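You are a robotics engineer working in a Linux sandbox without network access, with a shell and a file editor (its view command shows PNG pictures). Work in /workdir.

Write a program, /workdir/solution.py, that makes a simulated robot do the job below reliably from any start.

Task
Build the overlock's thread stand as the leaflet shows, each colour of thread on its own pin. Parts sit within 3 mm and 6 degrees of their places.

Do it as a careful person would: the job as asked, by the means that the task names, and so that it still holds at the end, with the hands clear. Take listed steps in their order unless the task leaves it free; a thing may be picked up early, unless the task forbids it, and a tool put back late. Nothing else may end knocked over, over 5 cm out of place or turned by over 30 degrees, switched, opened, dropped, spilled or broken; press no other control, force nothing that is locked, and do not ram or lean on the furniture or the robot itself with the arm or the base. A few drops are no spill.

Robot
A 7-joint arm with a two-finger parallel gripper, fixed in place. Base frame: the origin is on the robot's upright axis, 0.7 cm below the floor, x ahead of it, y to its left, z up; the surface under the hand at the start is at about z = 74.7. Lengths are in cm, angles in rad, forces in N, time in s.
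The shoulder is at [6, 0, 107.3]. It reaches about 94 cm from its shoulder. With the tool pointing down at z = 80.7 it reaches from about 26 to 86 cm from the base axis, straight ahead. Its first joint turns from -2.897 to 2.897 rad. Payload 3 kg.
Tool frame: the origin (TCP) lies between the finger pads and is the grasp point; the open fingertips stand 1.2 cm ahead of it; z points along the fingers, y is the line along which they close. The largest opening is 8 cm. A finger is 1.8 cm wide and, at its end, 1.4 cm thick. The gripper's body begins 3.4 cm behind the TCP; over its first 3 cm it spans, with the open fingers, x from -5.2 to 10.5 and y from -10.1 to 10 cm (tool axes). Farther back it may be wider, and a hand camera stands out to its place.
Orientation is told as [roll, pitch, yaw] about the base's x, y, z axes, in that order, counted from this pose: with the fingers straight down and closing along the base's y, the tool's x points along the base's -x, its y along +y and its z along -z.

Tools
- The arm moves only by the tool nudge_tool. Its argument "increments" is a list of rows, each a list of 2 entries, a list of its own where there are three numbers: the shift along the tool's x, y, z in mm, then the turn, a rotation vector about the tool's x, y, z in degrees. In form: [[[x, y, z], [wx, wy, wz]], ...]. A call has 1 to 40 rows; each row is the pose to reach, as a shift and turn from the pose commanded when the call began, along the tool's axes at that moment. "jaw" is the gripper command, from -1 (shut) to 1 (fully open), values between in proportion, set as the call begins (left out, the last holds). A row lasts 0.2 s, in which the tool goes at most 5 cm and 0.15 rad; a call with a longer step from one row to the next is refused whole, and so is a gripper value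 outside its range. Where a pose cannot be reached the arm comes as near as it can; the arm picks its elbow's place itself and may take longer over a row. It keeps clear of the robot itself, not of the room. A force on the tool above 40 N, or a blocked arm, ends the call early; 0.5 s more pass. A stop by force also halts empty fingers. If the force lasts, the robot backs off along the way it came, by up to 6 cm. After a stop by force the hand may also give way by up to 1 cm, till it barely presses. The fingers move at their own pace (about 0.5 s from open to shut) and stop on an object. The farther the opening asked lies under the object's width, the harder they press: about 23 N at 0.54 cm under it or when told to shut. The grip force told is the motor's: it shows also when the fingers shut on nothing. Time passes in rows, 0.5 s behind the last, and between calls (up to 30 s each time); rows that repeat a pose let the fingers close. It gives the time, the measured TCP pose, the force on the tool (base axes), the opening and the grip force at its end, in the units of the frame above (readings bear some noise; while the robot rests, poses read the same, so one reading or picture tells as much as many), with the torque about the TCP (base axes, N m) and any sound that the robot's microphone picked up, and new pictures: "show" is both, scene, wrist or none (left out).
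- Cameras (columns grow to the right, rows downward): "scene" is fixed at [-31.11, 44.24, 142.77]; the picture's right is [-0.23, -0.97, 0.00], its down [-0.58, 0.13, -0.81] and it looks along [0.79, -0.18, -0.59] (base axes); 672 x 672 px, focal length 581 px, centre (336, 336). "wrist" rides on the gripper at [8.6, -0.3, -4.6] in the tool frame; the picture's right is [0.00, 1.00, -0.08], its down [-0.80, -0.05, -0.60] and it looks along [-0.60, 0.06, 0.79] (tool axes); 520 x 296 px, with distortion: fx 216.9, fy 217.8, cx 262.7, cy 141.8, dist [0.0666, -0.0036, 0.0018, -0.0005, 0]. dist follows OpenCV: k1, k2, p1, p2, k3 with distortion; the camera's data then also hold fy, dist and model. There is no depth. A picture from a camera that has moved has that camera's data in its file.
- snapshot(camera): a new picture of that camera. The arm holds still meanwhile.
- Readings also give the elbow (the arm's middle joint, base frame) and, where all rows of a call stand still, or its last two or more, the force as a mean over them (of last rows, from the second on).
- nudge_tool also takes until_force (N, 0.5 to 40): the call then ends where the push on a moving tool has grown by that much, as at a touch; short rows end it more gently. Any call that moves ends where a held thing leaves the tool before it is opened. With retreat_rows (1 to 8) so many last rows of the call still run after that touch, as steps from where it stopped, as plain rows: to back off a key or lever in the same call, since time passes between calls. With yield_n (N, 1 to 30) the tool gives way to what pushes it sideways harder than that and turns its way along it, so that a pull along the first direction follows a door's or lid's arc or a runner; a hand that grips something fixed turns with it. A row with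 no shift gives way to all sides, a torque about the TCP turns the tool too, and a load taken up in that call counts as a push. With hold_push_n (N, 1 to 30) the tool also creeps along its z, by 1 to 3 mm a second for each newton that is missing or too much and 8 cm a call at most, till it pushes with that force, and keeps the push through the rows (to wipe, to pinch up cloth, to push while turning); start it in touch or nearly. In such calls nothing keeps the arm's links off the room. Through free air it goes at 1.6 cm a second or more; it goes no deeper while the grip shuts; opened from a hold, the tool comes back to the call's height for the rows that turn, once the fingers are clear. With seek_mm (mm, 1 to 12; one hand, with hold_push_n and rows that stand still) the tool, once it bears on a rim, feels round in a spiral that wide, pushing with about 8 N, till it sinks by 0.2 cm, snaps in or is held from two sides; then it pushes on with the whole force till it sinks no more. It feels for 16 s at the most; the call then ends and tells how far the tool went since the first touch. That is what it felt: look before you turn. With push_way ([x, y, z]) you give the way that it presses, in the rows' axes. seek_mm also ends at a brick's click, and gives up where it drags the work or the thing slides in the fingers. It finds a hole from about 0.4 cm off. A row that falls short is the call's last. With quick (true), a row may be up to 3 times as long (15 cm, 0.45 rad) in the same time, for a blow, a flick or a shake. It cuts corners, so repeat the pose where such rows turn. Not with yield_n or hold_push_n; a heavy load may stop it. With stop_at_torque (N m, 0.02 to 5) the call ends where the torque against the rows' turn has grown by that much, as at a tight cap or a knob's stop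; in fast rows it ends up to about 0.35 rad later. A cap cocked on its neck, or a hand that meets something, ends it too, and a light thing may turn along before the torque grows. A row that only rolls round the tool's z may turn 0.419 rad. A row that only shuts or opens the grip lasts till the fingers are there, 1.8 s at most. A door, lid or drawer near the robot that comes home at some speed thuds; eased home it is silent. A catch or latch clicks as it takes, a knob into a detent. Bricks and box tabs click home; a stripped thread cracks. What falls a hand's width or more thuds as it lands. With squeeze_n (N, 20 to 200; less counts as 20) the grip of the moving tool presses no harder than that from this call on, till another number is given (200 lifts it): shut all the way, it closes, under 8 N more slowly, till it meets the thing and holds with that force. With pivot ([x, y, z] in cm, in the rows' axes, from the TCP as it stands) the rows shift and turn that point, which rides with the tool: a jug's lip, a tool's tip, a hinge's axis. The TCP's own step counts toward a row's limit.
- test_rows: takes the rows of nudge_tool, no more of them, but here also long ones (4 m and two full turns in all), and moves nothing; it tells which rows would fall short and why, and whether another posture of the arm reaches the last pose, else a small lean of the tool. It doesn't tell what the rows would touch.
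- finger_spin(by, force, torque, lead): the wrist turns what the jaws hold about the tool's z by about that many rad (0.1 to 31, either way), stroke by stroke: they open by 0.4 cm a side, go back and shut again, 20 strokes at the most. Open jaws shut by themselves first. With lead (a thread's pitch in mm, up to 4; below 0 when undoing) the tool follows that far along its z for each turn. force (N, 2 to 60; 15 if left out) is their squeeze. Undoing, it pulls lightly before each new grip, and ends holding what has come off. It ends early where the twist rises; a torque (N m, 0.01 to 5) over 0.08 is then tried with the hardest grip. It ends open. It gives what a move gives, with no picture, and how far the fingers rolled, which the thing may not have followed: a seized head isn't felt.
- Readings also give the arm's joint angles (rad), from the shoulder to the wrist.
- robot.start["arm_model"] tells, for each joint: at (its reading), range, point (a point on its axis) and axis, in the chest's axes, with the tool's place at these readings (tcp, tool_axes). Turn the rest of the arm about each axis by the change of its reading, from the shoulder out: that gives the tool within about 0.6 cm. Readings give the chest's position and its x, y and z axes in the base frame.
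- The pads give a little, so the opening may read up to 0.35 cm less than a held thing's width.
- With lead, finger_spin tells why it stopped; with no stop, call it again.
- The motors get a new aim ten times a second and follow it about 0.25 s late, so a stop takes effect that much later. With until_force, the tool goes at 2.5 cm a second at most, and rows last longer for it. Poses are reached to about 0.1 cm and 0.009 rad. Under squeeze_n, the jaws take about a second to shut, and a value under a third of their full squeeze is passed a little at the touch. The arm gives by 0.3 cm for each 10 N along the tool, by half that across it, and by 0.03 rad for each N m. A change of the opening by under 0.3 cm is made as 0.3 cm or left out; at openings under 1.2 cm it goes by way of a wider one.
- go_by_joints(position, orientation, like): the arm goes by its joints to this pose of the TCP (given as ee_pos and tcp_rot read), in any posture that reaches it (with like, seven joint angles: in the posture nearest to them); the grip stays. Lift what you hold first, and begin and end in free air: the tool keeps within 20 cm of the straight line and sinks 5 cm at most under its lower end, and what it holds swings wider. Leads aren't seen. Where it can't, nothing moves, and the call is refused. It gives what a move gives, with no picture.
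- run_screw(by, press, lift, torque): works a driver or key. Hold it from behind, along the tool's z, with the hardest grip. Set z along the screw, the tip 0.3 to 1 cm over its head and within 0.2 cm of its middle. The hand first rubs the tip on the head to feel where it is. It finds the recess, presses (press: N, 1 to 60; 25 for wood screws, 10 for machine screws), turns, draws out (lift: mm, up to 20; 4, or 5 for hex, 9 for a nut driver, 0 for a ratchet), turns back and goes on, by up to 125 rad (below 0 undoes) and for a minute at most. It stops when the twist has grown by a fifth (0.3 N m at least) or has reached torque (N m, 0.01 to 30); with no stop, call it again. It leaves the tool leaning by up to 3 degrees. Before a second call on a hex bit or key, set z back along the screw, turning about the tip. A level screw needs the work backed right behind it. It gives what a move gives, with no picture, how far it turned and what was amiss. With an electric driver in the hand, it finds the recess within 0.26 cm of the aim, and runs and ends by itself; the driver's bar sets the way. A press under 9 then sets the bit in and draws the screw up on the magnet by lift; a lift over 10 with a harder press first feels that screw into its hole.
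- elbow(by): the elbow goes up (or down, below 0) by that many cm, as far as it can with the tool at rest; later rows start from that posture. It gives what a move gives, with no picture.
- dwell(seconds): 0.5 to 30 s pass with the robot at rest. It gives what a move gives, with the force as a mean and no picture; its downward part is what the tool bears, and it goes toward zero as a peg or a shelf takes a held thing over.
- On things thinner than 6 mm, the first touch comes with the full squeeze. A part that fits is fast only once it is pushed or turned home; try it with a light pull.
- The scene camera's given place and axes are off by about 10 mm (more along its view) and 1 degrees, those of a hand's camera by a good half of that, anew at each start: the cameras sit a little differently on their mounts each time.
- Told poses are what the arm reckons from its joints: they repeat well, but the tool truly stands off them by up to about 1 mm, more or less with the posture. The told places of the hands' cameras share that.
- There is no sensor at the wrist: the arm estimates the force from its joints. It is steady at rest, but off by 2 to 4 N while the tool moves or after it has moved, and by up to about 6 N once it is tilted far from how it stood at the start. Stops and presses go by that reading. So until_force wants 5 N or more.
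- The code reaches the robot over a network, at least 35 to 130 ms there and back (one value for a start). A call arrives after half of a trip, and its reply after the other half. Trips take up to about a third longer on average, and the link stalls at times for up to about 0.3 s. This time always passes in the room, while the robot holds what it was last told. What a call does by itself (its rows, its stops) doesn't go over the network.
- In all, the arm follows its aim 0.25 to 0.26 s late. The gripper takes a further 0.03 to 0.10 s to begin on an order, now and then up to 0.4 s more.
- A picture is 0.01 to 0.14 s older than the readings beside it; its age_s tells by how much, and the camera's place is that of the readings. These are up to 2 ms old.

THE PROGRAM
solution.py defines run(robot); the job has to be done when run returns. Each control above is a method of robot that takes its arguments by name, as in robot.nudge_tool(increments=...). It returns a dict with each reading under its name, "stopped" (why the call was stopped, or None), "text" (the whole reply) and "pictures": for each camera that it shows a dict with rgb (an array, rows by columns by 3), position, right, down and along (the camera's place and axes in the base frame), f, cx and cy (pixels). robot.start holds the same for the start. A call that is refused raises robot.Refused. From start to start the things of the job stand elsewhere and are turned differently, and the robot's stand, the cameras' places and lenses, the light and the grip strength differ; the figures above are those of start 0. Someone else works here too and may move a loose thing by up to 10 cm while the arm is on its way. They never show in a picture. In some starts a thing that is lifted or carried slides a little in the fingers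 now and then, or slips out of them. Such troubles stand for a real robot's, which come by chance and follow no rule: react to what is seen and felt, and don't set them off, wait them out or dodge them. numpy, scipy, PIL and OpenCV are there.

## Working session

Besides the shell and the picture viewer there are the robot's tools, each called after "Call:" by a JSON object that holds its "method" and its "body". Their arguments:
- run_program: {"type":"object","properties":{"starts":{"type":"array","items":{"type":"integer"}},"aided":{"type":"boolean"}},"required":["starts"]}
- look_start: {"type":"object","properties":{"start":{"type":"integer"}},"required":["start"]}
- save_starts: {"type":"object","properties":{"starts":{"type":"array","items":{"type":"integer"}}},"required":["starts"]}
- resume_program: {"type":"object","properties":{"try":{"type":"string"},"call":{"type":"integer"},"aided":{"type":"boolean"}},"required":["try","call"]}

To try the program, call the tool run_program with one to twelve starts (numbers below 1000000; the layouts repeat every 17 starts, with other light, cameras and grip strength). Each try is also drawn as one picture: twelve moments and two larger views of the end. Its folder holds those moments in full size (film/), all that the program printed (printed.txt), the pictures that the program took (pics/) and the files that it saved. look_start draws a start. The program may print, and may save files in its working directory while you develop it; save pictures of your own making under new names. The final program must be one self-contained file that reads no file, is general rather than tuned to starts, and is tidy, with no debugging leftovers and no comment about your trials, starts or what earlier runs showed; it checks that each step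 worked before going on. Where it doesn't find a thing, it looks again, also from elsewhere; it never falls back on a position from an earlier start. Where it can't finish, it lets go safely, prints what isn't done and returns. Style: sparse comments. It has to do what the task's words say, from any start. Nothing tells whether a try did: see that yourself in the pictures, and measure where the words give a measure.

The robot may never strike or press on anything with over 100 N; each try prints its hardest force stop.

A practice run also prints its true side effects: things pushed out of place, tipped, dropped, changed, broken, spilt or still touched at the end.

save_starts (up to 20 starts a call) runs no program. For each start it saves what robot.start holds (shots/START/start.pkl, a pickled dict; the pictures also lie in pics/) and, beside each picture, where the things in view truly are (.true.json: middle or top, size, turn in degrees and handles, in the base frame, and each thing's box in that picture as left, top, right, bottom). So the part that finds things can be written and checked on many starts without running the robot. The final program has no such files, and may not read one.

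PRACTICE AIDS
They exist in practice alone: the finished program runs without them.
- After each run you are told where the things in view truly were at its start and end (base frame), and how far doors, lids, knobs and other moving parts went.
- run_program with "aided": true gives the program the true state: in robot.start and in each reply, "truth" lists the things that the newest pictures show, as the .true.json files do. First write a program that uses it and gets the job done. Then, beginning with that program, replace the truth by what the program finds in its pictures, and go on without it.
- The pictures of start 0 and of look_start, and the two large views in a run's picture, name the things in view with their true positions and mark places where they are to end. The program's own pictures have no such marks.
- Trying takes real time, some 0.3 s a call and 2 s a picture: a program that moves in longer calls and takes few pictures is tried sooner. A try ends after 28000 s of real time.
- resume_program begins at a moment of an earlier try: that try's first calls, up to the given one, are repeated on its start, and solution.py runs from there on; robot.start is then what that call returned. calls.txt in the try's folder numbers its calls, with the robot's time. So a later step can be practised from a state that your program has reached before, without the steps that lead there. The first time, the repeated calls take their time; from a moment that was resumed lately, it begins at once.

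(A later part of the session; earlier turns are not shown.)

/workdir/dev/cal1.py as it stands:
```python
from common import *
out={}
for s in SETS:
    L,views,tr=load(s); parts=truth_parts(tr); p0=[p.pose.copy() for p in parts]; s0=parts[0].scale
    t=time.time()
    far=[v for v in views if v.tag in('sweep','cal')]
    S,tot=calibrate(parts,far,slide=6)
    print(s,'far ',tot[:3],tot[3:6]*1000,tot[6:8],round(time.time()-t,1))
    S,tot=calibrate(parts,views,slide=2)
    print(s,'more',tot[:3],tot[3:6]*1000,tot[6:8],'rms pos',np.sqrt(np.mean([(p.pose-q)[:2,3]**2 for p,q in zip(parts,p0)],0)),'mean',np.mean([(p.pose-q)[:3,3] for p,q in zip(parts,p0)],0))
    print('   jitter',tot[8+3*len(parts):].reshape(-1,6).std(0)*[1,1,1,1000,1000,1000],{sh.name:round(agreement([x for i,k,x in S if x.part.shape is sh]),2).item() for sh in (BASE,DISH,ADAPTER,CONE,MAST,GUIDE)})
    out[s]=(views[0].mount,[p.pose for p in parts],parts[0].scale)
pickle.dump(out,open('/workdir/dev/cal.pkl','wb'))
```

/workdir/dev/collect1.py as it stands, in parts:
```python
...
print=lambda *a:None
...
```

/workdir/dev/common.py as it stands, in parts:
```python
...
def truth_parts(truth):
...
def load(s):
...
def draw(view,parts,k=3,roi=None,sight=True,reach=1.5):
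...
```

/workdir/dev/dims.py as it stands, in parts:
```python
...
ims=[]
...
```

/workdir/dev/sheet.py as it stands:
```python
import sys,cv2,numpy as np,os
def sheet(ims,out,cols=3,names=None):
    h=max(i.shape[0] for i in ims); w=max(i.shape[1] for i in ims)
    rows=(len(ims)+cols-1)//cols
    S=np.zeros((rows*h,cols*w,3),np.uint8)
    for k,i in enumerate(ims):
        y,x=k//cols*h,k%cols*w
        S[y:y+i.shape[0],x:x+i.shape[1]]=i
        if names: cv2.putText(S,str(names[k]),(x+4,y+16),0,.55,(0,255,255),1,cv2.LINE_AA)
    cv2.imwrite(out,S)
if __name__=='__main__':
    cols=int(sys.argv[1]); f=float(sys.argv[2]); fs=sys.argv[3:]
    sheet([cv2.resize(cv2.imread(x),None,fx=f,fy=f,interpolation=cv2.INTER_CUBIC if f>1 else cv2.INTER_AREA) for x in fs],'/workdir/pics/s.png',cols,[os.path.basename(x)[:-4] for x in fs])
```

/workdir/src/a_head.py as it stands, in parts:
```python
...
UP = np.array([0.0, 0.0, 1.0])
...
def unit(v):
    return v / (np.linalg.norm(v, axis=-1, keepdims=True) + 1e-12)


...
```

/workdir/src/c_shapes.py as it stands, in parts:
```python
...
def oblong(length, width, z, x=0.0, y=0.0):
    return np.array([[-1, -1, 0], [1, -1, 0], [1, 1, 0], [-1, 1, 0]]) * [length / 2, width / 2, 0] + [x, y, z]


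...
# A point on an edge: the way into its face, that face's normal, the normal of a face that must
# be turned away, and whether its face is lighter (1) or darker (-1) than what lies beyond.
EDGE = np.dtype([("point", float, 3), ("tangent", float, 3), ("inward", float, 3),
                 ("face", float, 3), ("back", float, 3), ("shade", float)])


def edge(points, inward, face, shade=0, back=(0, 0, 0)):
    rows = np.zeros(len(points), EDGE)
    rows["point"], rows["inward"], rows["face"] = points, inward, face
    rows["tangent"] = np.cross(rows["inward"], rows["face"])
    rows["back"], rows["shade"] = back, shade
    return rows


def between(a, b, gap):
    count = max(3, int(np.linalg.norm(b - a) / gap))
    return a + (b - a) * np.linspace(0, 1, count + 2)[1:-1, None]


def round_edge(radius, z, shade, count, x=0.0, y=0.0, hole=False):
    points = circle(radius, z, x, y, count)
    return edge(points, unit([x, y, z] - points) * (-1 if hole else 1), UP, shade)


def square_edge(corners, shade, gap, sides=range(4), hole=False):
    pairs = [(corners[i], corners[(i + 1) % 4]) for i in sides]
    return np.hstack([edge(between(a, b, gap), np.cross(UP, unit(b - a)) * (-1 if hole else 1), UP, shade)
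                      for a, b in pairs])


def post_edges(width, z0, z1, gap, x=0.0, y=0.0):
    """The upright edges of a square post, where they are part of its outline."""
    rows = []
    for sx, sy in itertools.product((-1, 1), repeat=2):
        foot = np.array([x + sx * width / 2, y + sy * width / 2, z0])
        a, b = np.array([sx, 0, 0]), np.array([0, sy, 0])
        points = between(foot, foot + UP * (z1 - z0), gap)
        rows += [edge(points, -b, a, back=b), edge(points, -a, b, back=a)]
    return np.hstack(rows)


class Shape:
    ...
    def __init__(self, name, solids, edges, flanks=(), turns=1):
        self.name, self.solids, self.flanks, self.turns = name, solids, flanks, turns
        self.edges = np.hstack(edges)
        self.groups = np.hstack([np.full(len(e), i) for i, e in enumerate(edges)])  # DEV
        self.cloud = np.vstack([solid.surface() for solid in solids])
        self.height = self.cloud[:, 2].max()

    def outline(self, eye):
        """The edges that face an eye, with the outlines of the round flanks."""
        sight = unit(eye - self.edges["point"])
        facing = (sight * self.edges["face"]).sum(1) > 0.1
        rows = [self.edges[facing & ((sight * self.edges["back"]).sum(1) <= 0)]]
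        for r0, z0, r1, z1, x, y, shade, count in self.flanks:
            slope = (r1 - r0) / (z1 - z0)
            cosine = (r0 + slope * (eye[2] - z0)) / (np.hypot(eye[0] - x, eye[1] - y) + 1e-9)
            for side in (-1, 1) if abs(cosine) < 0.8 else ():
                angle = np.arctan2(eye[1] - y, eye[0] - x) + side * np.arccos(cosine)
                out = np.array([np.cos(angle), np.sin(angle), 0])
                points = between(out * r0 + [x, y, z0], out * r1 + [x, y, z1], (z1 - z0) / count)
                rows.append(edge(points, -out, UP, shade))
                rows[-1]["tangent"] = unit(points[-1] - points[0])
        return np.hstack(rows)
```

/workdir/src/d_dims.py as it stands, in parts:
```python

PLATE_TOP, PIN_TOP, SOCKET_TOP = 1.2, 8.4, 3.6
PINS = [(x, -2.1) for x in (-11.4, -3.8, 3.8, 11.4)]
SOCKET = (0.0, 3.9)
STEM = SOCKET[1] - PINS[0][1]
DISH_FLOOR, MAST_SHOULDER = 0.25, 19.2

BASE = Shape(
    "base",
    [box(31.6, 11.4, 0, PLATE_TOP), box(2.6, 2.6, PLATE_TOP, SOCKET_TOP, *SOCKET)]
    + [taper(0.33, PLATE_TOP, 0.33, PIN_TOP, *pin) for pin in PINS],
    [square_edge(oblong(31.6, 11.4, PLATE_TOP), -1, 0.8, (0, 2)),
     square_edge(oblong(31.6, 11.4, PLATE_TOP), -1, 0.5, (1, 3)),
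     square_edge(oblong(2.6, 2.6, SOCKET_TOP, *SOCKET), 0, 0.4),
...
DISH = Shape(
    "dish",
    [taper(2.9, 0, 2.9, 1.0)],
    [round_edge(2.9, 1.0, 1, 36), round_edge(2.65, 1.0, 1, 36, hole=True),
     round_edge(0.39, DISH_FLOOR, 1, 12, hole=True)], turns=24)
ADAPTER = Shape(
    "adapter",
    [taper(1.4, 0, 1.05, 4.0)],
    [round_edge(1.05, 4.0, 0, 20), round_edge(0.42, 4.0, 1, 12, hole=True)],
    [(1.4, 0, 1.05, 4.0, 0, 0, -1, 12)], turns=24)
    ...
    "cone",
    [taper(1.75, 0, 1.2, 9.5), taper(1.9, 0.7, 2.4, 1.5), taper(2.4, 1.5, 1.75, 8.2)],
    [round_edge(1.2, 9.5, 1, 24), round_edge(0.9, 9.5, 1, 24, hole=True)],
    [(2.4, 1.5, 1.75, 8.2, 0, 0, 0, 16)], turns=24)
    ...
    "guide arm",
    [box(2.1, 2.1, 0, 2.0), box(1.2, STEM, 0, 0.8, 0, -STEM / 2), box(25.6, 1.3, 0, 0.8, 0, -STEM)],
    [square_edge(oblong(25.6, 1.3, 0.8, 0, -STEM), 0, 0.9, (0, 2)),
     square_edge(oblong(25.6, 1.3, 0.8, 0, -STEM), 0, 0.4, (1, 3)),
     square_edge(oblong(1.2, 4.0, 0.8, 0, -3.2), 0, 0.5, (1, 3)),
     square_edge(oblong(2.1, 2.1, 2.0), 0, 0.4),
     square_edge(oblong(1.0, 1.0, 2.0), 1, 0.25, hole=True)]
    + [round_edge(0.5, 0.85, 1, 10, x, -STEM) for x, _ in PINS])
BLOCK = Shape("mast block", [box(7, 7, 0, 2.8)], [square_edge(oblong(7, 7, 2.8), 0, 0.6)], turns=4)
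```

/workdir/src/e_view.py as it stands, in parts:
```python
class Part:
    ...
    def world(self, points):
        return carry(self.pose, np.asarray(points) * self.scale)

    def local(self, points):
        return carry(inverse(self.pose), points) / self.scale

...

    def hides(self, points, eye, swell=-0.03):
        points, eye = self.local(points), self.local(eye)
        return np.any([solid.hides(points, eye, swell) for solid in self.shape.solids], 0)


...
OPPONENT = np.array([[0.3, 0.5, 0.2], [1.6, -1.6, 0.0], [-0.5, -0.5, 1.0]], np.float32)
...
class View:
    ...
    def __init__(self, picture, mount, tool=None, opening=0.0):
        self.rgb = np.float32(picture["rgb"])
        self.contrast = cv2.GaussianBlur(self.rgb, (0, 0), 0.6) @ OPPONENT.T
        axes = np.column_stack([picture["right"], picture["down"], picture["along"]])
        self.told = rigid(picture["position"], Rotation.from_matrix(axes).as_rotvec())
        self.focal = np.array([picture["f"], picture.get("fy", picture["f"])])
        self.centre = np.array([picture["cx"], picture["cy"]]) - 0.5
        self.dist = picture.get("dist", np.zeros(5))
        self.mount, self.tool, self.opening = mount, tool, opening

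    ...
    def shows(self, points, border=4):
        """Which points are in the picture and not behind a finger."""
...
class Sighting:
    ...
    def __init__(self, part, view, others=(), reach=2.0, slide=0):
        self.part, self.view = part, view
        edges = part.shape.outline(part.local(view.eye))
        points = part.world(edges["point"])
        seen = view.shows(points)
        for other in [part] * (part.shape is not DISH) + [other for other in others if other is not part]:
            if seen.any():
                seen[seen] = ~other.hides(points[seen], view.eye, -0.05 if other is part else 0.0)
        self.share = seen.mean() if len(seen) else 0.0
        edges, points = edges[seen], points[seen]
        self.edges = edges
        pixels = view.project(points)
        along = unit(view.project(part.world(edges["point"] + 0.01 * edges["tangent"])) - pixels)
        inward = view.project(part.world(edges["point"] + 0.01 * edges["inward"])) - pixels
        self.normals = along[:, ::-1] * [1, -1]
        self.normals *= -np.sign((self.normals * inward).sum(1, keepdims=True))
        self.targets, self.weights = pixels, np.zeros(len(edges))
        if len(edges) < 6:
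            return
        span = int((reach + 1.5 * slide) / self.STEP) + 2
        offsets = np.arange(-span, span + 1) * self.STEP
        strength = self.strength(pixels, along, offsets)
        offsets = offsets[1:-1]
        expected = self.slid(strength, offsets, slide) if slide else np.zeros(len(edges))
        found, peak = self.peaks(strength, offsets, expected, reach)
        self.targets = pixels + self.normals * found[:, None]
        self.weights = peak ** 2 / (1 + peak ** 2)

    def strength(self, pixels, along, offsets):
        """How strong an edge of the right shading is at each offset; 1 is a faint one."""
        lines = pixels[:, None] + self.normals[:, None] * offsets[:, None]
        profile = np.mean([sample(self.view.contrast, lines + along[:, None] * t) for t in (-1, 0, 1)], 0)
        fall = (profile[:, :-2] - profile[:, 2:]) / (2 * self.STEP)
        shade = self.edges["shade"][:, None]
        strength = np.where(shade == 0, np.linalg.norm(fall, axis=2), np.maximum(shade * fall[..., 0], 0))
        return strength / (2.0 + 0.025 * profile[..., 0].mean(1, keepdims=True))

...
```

View /workdir/pics/s.png

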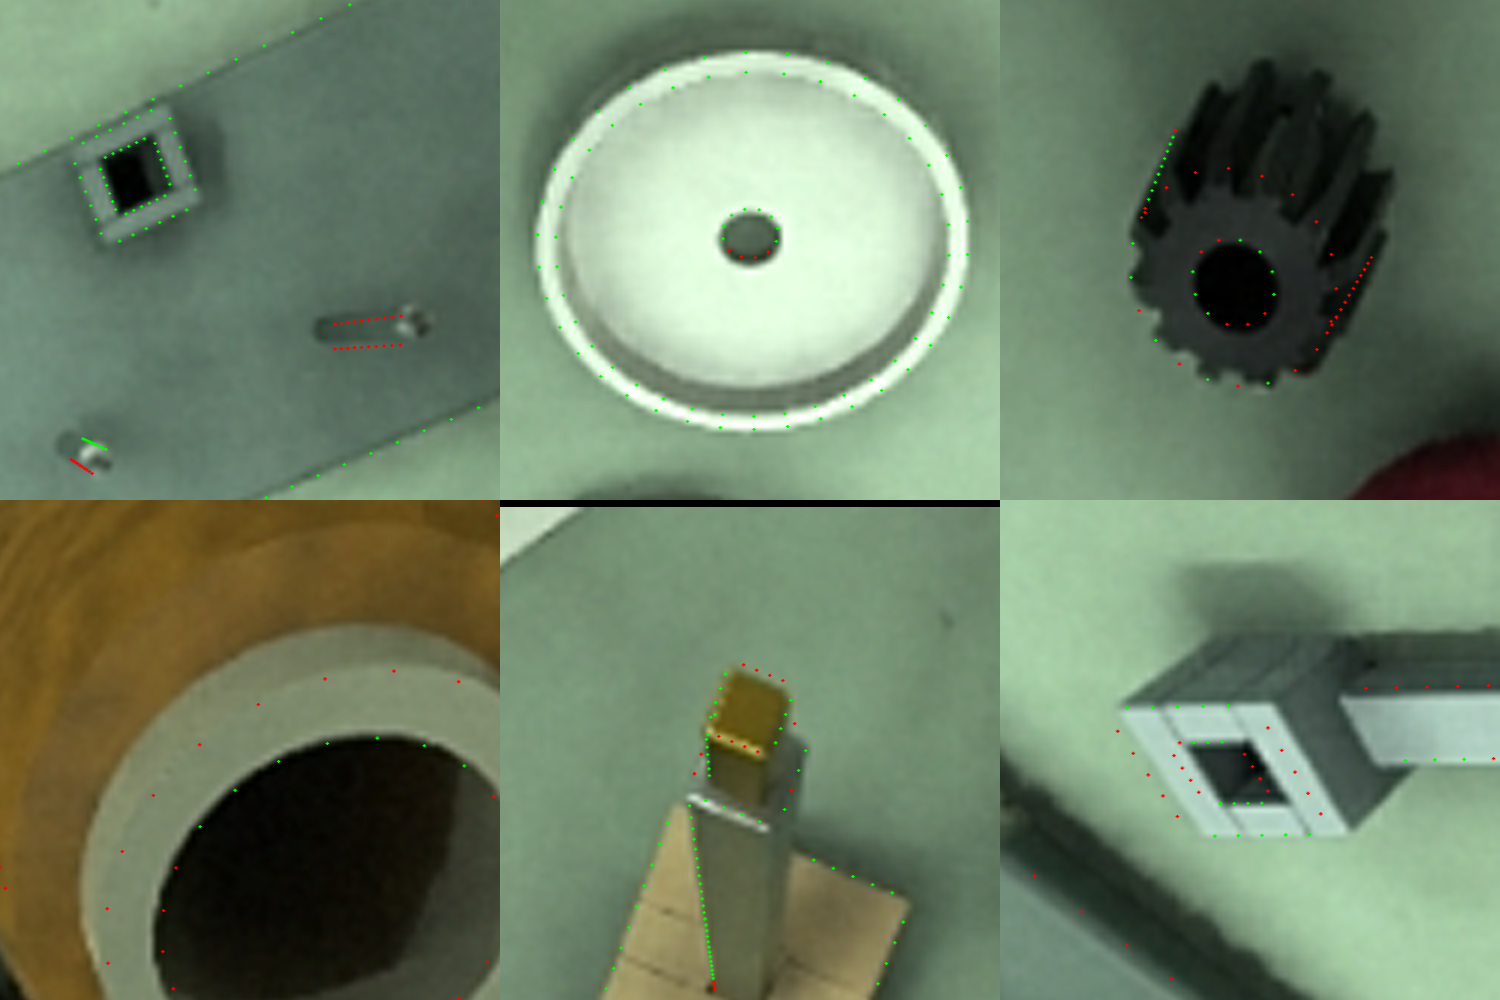

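```bash
cd /workdir; python - <<'E'
import re
p='src/c_shapes.py'; s=open(p).read()
s=s.replace('''# be turned away, and whether its face is lighter (1) or darker (-1) than what lies beyond.''','''# be turned away, whether its face is lighter (1) or darker (-1) than what lies beyond, its rounding.''')
s=s.replace('''("back", float, 3), ("shade", float)])''','''("back", float, 3), ("shade", float), ("radius", float)])''')
s=s.replace('''def post_edges(''','''def slab_edges(length, width, height, radius, shade, gap):
    """The level edges of a rounded slab, where they are part of its outline."""
    rows = []
    corners = oblong(length - 2 * radius, width - 2 * radius, radius)
    for a, b in zip(corners, np.roll(corners, -1, 0)):
        out, points = np.cross(unit(b - a), UP), between(a, b, gap)
        rows += [edge(points + UP * (height - 2 * radius), -out, UP, shade, out), edge(points, UP, out, shade)]
    rows = np.hstack(rows)
    rows["radius"] = radius
    return rows


def post_edges(''')
s=s.replace('''        rows = [self.edges[facing & ((sight * self.edges["back"]).sum(1) <= 0)]]
''','''        edges = self.edges.copy()
        across = unit(np.cross(sight, edges["tangent"]))
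        edges["point"] -= across * (np.sign((across * edges["inward"]).sum(1)) * edges["radius"])[:, None]
        rows = [edges[facing & ((sight * edges["back"]).sum(1) <= 0)]]
''')
s=s.replace('''        self.groups = np.hstack([np.full(len(e), i) for i, e in enumerate(edges)])  # DEV
''','''        self.edges["group"] = np.hstack([np.full(len(e), i) for i, e in enumerate(edges)])  # DEV
''')
s=s.replace('''def edge(points''','''EDGE = np.dtype(EDGE.descr + [("group", int)])  # DEV
def edge(points''')
s=s.replace('''    rows["back"], rows["shade"] = back, shade
''','''    rows["back"], rows["shade"] = back, shade
    rows["group"] = 99  # DEV
''')
open(p,'w').write(s)
p='src/d_dims.py'; s=open(p).read()
s=s.replace('1.2, 8.4, 3.6','1.2, 8.4, 4.2').replace('(x, -2.1)','(x, -2.0)').replace('(0.0, 3.9)','(0.0, 3.8)').replace('0.25, 19.2','0.4, 19.2')
s=s.replace('''square_edge(oblong(31.6, 11.4, PLATE_TOP), -1, 0.8, (0, 2)),
     square_edge(oblong(31.6, 11.4, PLATE_TOP), -1, 0.5, (1, 3)),''','''slab_edges(31.6, 11.4, PLATE_TOP, 0.3, -1, 0.7),''')
s=s.replace('1.05, 4.0','1.12, 4.0').replace('round_edge(1.12, 4.0, 0, 20), ','').replace('round_edge(0.42, 4.0, 1, 12','round_edge(0.43, 4.0, 1, 20').replace('0.39, DISH','0.42, DISH')
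s=s.replace('1.75, 8.2','1.9, 8.2').replace('round_edge(0.9, 9.5','round_edge(0.95, 9.5')
s=s.replace('25.6, 1.3, 0, 0.8','25.6, 1.6, 0, 1.0').replace('25.6, 1.3, 0.8','25.6, 1.6, 1.0').replace('STEM, 0, 0.8','STEM, 0, 1.0').replace('1.2, 4.0, 0.8, 0, -3.2','1.2, 3.8, 1.0, 0, -3.0').replace('0.5, 0.85, 1, 10','0.48, 1.05, 1, 10')
open(p,'w').write(s)
p='dev/dims.py'; s=open(p).read()
s=re.sub(r"            d=np.linalg.*\n.*\n","            grp=S.edges['group'].copy()\n            if p.shape is BASE: grp=np.where(grp==0,10+(S.edges['face'][:,2]>.5)+2*(abs(S.edges['tangent'][:,1])>.5),grp)\n",s)
open(p,'w').write(s)
E
cd dev; python cal1.py | grep -v far; python dims.py
```

```text
0 more [-0.013 -0.039 -0.024] [-1.31   0.313  0.121] [ 0.02  -0.003] rms pos [0.059 0.069] mean [-0.027  0.056 -0.008]
   jitter [0.008 0.007 0.008 0.443 0.299 0.297] {'base': 0.6, 'dish': 0.63, 'adapter': 0.78, 'cone': 0.65, 'mast': 0.63, 'guide arm': 0.67}
1 more [0.013 0.012 0.01 ] [ 0.341 -0.418  0.165] [ 0.048 -0.003] rms pos [0.055 0.083] mean [ 0.029  0.077 -0.093]
   jitter [0.011 0.009 0.011 0.32  0.347 0.312] {'base': 0.57, 'dish': 0.69, 'adapter': 0.84, 'cone': 0.7, 'mast': 0.74, 'guide arm': 0.7}
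5 more [-0.006 -0.043 -0.048] [-1.105 -0.062 -0.305] [ 0.092 -0.003] rms pos [0.086 0.048] mean [ 0.075  0.008 -0.159]
   jitter [0.023 0.02  0.015 0.701 0.771 0.594] {'base': 0.55, 'dish': 0.6, 'adapter': 0.71, 'cone': 0.67, 'mast': 0.54, 'guide arm': 0.65}
8 more [ 0.007 -0.016 -0.007] [-0.477 -0.36  -0.062] [ 0.02  -0.004] rms pos [0.036 0.04 ] mean [-0.022  0.022 -0.122]
   jitter [0.006 0.008 0.01  0.216 0.247 0.209] {'base': 0.55, 'dish': 0.64, 'adapter': 0.79, 'cone': 0.57, 'mast': 0.0, 'guide arm': 0.67}
9 more [-0.001  0.    -0.038] [-0.129  0.121  0.14 ] [ 0.035 -0.002] rms pos [0.033 0.046] mean [ 0.012 -0.003 -0.051]
   jitter [0.008 0.006 0.01  0.208 0.217 0.138] {'base': 0.64, 'dish': 0.75, 'adapter': 0.86, 'cone': 0.77, 'mast': 0.82, 'guide arm': 0.73}
12 more [ 0.023 -0.023  0.067] [-0.46  -0.223 -0.029] [-0.085 -0.001] rms pos [0.081 0.046] mean [0.069 0.027 0.006]
   jitter [0.008 0.008 0.01  0.189 0.246 0.248] {'base': 0.58, 'dish': 0.6, 'adapter': 0.77, 'cone': 0.6, 'mast': 0.69, 'guide arm': 0.65}
14 more [-0.015 -0.03  -0.01 ] [-0.73   0.166  0.187] [ 0.005 -0.001] rms pos [0.053 0.082] mean [-0.034  0.072 -0.032]
   jitter [0.009 0.006 0.009 0.19  0.168 0.249] {'base': 0.56, 'dish': 0.6, 'adapter': 0.79, 'cone': 0.6, 'mast': 0.63, 'guide arm': 0.69}
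('adapter', 0) 6943 inward 0.008 z 0.024 y 0.001 px 0.42 mad 0.23 near 0.28 far 0.19
('adapter', 99) 8539 inward -0.015 z -0.037 y 0.001 px -0.26 mad 0.18 near 0.00 far 0.18
('base', 1) 1908 inward 0.018 z -0.044 y 0.027 px 0.04 mad 0.28 near 0.24 far 0.38
('base', 2) 2130 inward 0.018 z -0.016 y 0.022 px 0.27 mad 0.20 near 0.20 far 0.19
('base', 10) 2136 inward 0.169 z 0.169 y -0.042 px 0.41 mad 0.17 near 0.00 far 0.17
('base', 11) 930 inward 0.156 z 0.046 y -0.070 px 1.31 mad 0.28 near 0.00 far 0.28
('base', 12) 261 inward 0.256 z 0.256 y 0.001 px 0.88 mad 0.29 near 0.00 far 0.29
('base', 13) 145 inward -0.223 z -0.000 y 0.000 px 0.04 mad 0.26 near 0.00 far 0.26
('base', 99) 6177 inward 0.040 z 0.019 y -0.010 px 0.30 mad 0.61 near 0.00 far 0.61
('cone', 0) 4959 inward -0.012 z 0.018 y 0.001 px 0.61 mad 0.26 near 0.29 far 0.24
('cone', 1) 5224 inward 0.018 z 0.023 y 0.002 px 0.69 mad 0.22 near 0.23 far 0.22
('cone', 99) 7204 inward -0.016 z 0.007 y -0.002 px -0.22 mad 0.18 near 0.00 far 0.18
('dish', 0) 13373 inward 0.031 z 0.037 y -0.000 px 0.43 mad 0.18 near 0.17 far 0.18
('dish', 1) 8268 inward 0.029 z 0.017 y -0.000 px 0.60 mad 0.19 near 0.19 far 0.22
('dish', 2) 4652 inward 0.006 z 0.020 y -0.000 px 0.26 mad 0.18 near 0.18 far 0.18
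('guide arm', 0) 6305 inward -0.012 z 0.002 y -0.020 px -0.10 mad 0.16 near 0.15 far 0.16
('guide arm', 1) 620 inward -0.030 z -0.003 y 0.001 px -0.22 mad 0.23 near 0.19 far 0.27
('guide arm', 2) 1698 inward 0.025 z -0.032 y 0.013 px 0.03 mad 0.18 near 0.18 far 0.18
('guide arm', 3) 2344 inward -0.001 z -0.020 y -0.011 px 0.18 mad 0.18 near 0.17 far 0.20
('guide arm', 4) 1889 inward 0.006 z -0.008 y -0.016 px 0.22 mad 0.17 near 0.17 far 0.17
('guide arm', 5) 4247 inward 0.127 z 0.120 y -0.041 px 1.52 mad 0.73 near 0.83 far 0.62
('mast', 0) 1658 inward 0.002 z -0.003 y 0.008 px -0.21 mad 0.25 near 0.00 far 0.25
('mast', 1) 252 inward -0.031 z -0.000 y 0.017 px -0.55 mad 0.34 near 0.00 far 0.34
('mast', 2) 289 inward 0.006 z -0.044 y -0.035 px -0.51 mad 0.79 near 0.89 far 0.57
('mast', 3) 377 inward 0.034 z -0.082 y 0.001 px -0.01 mad 0.45 near 0.38 far 0.52
('mast block', 0) 3009 inward 0.020 z -0.022 y 0.003 px 0.09 mad 0.16 near 0.16 far 0.15
```

```bash
cd /workdir; python - <<'E'
p='src/e_view.py'; s=open(p).read()
s=s.replace('''    def hides(self, points, eye, swell=-0.03):
        points, eye = self.local(points), self.local(eye)
        return np.any([solid.hides(points, eye, swell) for solid in self.shape.solids], 0)
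''','''    def hides(self, points, eye, own=False):
        points, eye = self.local(points), self.local(eye)
        hidden = np.zeros(len(points), bool)
        for solid in self.shape.solids[own:]:
            hidden |= solid.hides(points, eye, -0.05 * own)
        return hidden
''')
s=s.replace('''        for other in [part] * (part.shape is not DISH) + [other for other in others if other is not part]:
            if seen.any():
                seen[seen] = ~other.hides(points[seen], view.eye, -0.05 if other is part else 0.0)''','''        for other in {part, *others}:
            if seen.any():
                seen[seen] = ~other.hides(points[seen], view.eye, other is part)''')
open(p,'w').write(s)
p='src/d_dims.py'; s=open(p).read()
s=s.replace("[box(2.1, 2.1, 0, 2.0), box(1.2, STEM, 0, 1.0, 0, -STEM / 2), box(25.6, 1.6, 0, 1.0, 0, -STEM)]","[box(25.6, 1.6, 0, 1.0, 0, -STEM), box(1.2, STEM, 0, 1.0, 0, -STEM / 2), box(2.1, 2.1, 0, 2.0)]")
s=s.replace('0.48, 1.05, 1, 10','0.52, 1.05, 1, 10')
open(p,'w').write(s)
E
cd dev; python cal1.py >/dev/null; python dims.py | grep -E "base|arm', 5"; cat > t.py <<'E'
from common import *
cal=pickle.load(open('cal.pkl','rb')); ims=[]
for s in (9,5,14):
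    L,views,tr=load(s); parts=truth_parts(tr); views[0].mount[:]=cal[s][0]
    for p,q in zip(parts,cal[s][1]): p.pose=q; p.scale=cal[s][2]
    b=parts[0]; print(s,b.scale/truth_parts(tr)[0].scale)
    for c in ([-14,-4,0],[14,4,0]):
        v=min((v for v in views if v.shows(b.world([c]),30).all()),key=lambda v:np.linalg.norm(v.eye-b.world(c)))
        ims.append(draw(v,parts,5,(b.world(c),480)))
sheet(ims,'/workdir/pics/s.png',3)
E
python t.py
```

```text
('base', 1) 2099 inward 0.030 z -0.038 y 0.025 px 0.13 mad 0.30 near 0.26 far 0.37
('base', 2) 2334 inward 0.018 z -0.020 y 0.028 px 0.27 mad 0.21 near 0.22 far 0.20
('base', 10) 3476 inward 0.152 z 0.152 y -0.041 px 0.43 mad 0.22 near 0.00 far 0.22
('base', 11) 3613 inward -0.026 z 0.091 y -0.081 px 0.20 mad 0.23 near 0.00 far 0.23
('base', 12) 345 inward 0.284 z 0.284 y 0.001 px 0.95 mad 0.30 near 0.00 far 0.30
('base', 13) 1530 inward -0.065 z 0.070 y -0.017 px 0.29 mad 0.29 near 0.00 far 0.29
('base', 99) 6978 inward 0.035 z 0.024 y -0.009 px 0.26 mad 0.65 near 0.00 far 0.65
('guide arm', 5) 4213 inward 0.147 z 0.109 y -0.049 px 1.48 mad 0.73 near 0.84 far 0.62
9 1.007022872403145
5 1.0045898412970393
14 1.0105338372683428
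```

View /workdir/pics/s.png

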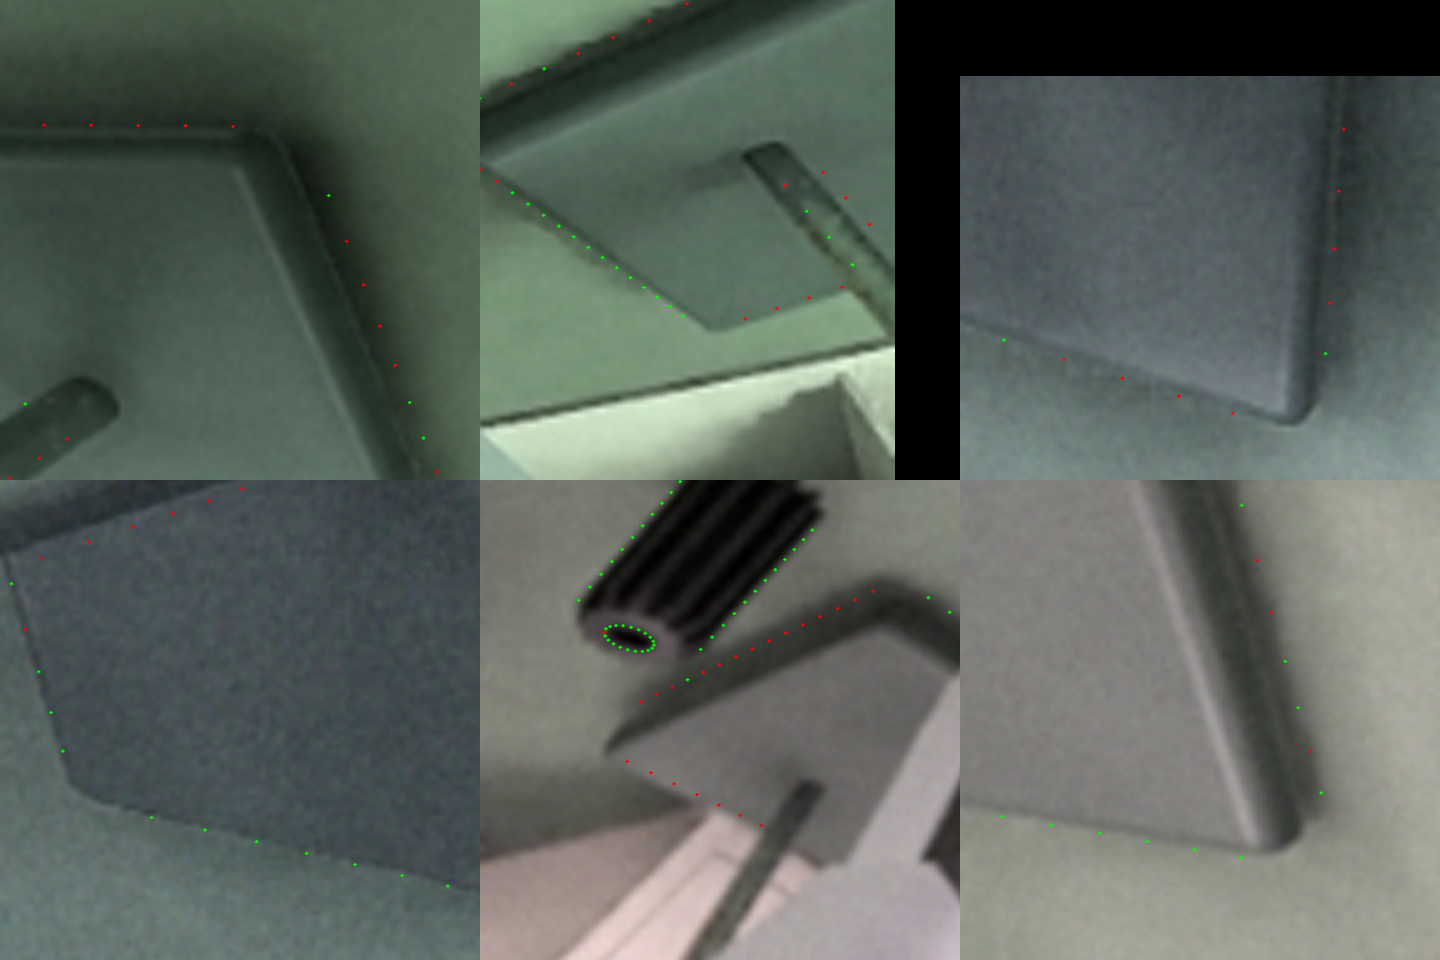

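```bash
cd /workdir; python - <<'E'
p='src/e_view.py'; s=open(p).read()
s=s.replace("cv2.GaussianBlur(self.rgb, (0, 0), 0.6) @ OPPONENT.T","cv2.GaussianBlur(self.rgb ** 2, (0, 0), 0.6) @ OPPONENT.T")
s=s.replace("        return strength / (2.0 + 0.025 * profile[..., 0].mean(1, keepdims=True))","        level = np.sqrt(profile[..., 0].mean(1, keepdims=True)) + 1\n        return strength / (level * (4.0 + 0.05 * level))")
open(p,'w').write(s)
p='src/c_shapes.py'; s=open(p).read()
s=s.replace('''def slab_edges(length, width, height, radius, shade, gap):
    """The level edges of a rounded slab, where they are part of its outline."""
    rows = []
    corners = oblong(length - 2 * radius, width - 2 * radius, radius)
    for a, b in zip(corners, np.roll(corners, -1, 0)):
        out, points = np.cross(unit(b - a), UP), between(a, b, gap)
        rows += [edge(points + UP * (height - 2 * radius), -out, UP, shade, out), edge(points, UP, out, shade)]
    rows = np.hstack(rows)
    rows["radius"] = radius
    return rows
''','''def slab_edges(length, width, top, radius, gap):
    """The rounded top edges of a dark slab: its far outline, and where its near sides turn dark."""
    rows = []
    corners = oblong(length - 2 * radius, width - 2 * radius, top - radius)
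    for a, b in zip(corners, np.roll(corners, -1, 0)):
        out = np.cross(unit(b - a), UP)
        near = between(a, b, 2 * gap) + radius * unit(out + UP)
        rows += [edge(near, -out, UP, 1, -out), edge(between(a, b, gap), -out, UP, -1, out)]
        rows[-1]["radius"] = radius
    return np.hstack(rows)
''')
open(p,'w').write(s)
p='src/d_dims.py'; s=open(p).read()
s=s.replace("PLATE_TOP, 0.3, -1, 0.7","PLATE_TOP, 0.3, 0.7").replace('1.2, 8.4, 4.2','1.4, 8.4, 4.2').replace('round_edge(0.52, 1.05, 1, 10, x, -STEM)','round_edge(0.25, 1.05, 1, 8, x, -STEM, hole=True)').replace('0.33','0.3')
open(p,'w').write(s)
p='dev/dims.py'; s=open(p).read()
s=s.replace("(S.edges['face'][:,2]>.5)","(S.edges['shade']<0)").replace("p.pose=q\n","p.pose=q; p.scale=cal[s][2]\n    print(s,round(p.scale/truth_parts(tr)[0].scale,4),end='; ')\n")
open(p,'w').write(s)
E
cd dev; python cal1.py | grep -v far | cut -c1-120; python dims.py
```

```text
0 more [-0.001 -0.024 -0.015] [-1.097  0.112  0.146] [-0.004 -0.002] rms pos [0.057 0.069] mean [-0.02   0.057 -0.024]
   jitter [0.01  0.01  0.011 0.533 0.35  0.303] {'base': 0.53, 'dish': 0.64, 'adapter': 0.36, 'cone': 0.64, 'mast': 0.68
1 more [ 0.006 -0.016  0.023] [-0.193 -0.284  0.207] [ 0.023 -0.002] rms pos [0.056 0.087] mean [ 0.038  0.08  -0.103]
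   jitter [0.012 0.01  0.011 0.355 0.37  0.321] {'base': 0.49, 'dish': 0.71, 'adapter': 0.72, 'cone': 0.76, 'mast': 0.78
5 more [-0.004 -0.043 -0.039] [-1.025 -0.1   -0.335] [ 0.063 -0.002] rms pos [0.093 0.053] mean [ 0.081  0.008 -0.182]
   jitter [0.024 0.02  0.019 0.682 0.804 0.672] {'base': 0.51, 'dish': 0.62, 'adapter': 0.61, 'cone': 0.67, 'mast': 0.55
8 more [ 0.005 -0.007 -0.023] [-0.437 -0.5    0.192] [ 0.028 -0.002] rms pos [0.033 0.042] mean [-0.016  0.026 -0.111]
   jitter [0.008 0.008 0.012 0.249 0.313 0.243] {'base': 0.5, 'dish': 0.67, 'adapter': 0.47, 'cone': 0.64, 'mast': 0.0, 
9 more [ 0.002  0.007 -0.032] [0.096 0.093 0.369] [ 0.026 -0.001] rms pos [0.035 0.043] mean [ 0.018  0.001 -0.059]
   jitter [0.01  0.008 0.011 0.208 0.238 0.216] {'base': 0.64, 'dish': 0.76, 'adapter': 0.67, 'cone': 0.76, 'mast': 0.84
12 more [ 0.032 -0.003  0.054] [ 0.05  -0.411 -0.358] [-0.083 -0.001] rms pos [0.079 0.049] mean [ 0.069  0.032 -0.018]
   jitter [0.01  0.008 0.014 0.179 0.284 0.246] {'base': 0.56, 'dish': 0.63, 'adapter': 0.74, 'cone': 0.68, 'mast': 0.75
14 more [-0.003 -0.012 -0.005] [-0.276 -0.153  0.068] [-0.009 -0.001] rms pos [0.054 0.085] mean [-0.035  0.075 -0.012]
   jitter [0.009 0.006 0.008 0.18  0.241 0.274] {'base': 0.49, 'dish': 0.63, 'adapter': 0.75, 'cone': 0.65, 'mast': 0.69
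0 0.9979; 1 1.0017; 5 1.0013; 8 1.0024; 9 1.0008; 12 1.0035; 14 1.0024; ('adapter', 0) 6657 inward 0.024 z 0.009 y 0.000 px 0.26 mad 0.23 near 0.34 far 0.18
('adapter', 99) 8536 inward -0.028 z -0.017 y 0.002 px -0.01 mad 0.16 near 0.00 far 0.16
('base', 1) 2134 inward 0.018 z -0.039 y 0.032 px -0.02 mad 0.28 near 0.24 far 0.33
('base', 2) 2308 inward 0.033 z -0.026 y 0.031 px 0.08 mad 0.19 near 0.20 far 0.18
('base', 10) 1860 inward 0.155 z -0.181 y -0.079 px -0.20 mad 0.27 near 0.27 far 0.00
('base', 11) 3527 inward -0.002 z -0.111 y -0.071 px 0.35 mad 0.22 near 0.00 far 0.22
('base', 12) 270 inward 0.077 z -0.105 y -0.000 px -0.47 mad 0.31 near 0.31 far 0.00
('base', 13) 1511 inward -0.001 z -0.103 y -0.003 px 0.41 mad 0.26 near 0.00 far 0.26
('base', 99) 6903 inward 0.006 z 0.040 y 0.000 px 0.39 mad 0.64 near 0.00 far 0.64
('cone', 0) 5005 inward -0.006 z -0.006 y 0.003 px 0.57 mad 0.24 near 0.26 far 0.23
('cone', 1) 5218 inward 0.023 z -0.003 y 0.003 px 0.53 mad 0.21 near 0.22 far 0.20
('cone', 99) 7168 inward -0.016 z 0.014 y 0.001 px 0.02 mad 0.19 near 0.00 far 0.19
('dish', 0) 13355 inward 0.040 z 0.033 y 0.000 px 0.37 mad 0.17 near 0.17 far 0.18
('dish', 1) 8467 inward 0.030 z 0.012 y -0.000 px 0.61 mad 0.20 near 0.20 far 0.23
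('dish', 2) 4646 inward 0.018 z 0.009 y 0.001 px 0.18 mad 0.16 near 0.17 far 0.16
('guide arm', 0) 6301 inward -0.008 z 0.005 y -0.010 px -0.17 mad 0.16 near 0.15 far 0.17
('guide arm', 1) 615 inward -0.008 z -0.005 y 0.001 px -0.29 mad 0.25 near 0.19 far 0.29
('guide arm', 2) 1696 inward 0.031 z -0.031 y 0.007 px -0.06 mad 0.18 near 0.18 far 0.18
('guide arm', 3) 2341 inward 0.005 z -0.026 y -0.006 px 0.12 mad 0.18 near 0.17 far 0.20
('guide arm', 4) 1890 inward 0.020 z -0.019 y -0.010 px 0.08 mad 0.16 near 0.15 far 0.16
('guide arm', 5) 3258 inward -0.001 z 0.121 y -0.031 px 0.28 mad 0.56 near 0.57 far 0.54
('mast', 0) 1712 inward 0.006 z -0.001 y 0.011 px -0.13 mad 0.22 near 0.00 far 0.22
('mast', 1) 246 inward -0.023 z 0.000 y 0.010 px -0.30 mad 0.32 near 0.00 far 0.32
('mast', 2) 288 inward -0.046 z -0.066 y -0.037 px -0.91 mad 0.63 near 0.64 far 0.56
('mast', 3) 373 inward 0.045 z -0.069 y 0.021 px 0.10 mad 0.45 near 0.35 far 0.49
('mast block', 0) 3005 inward 0.015 z -0.031 y -0.005 px -0.08 mad 0.17 near 0.17 far 0.17
```

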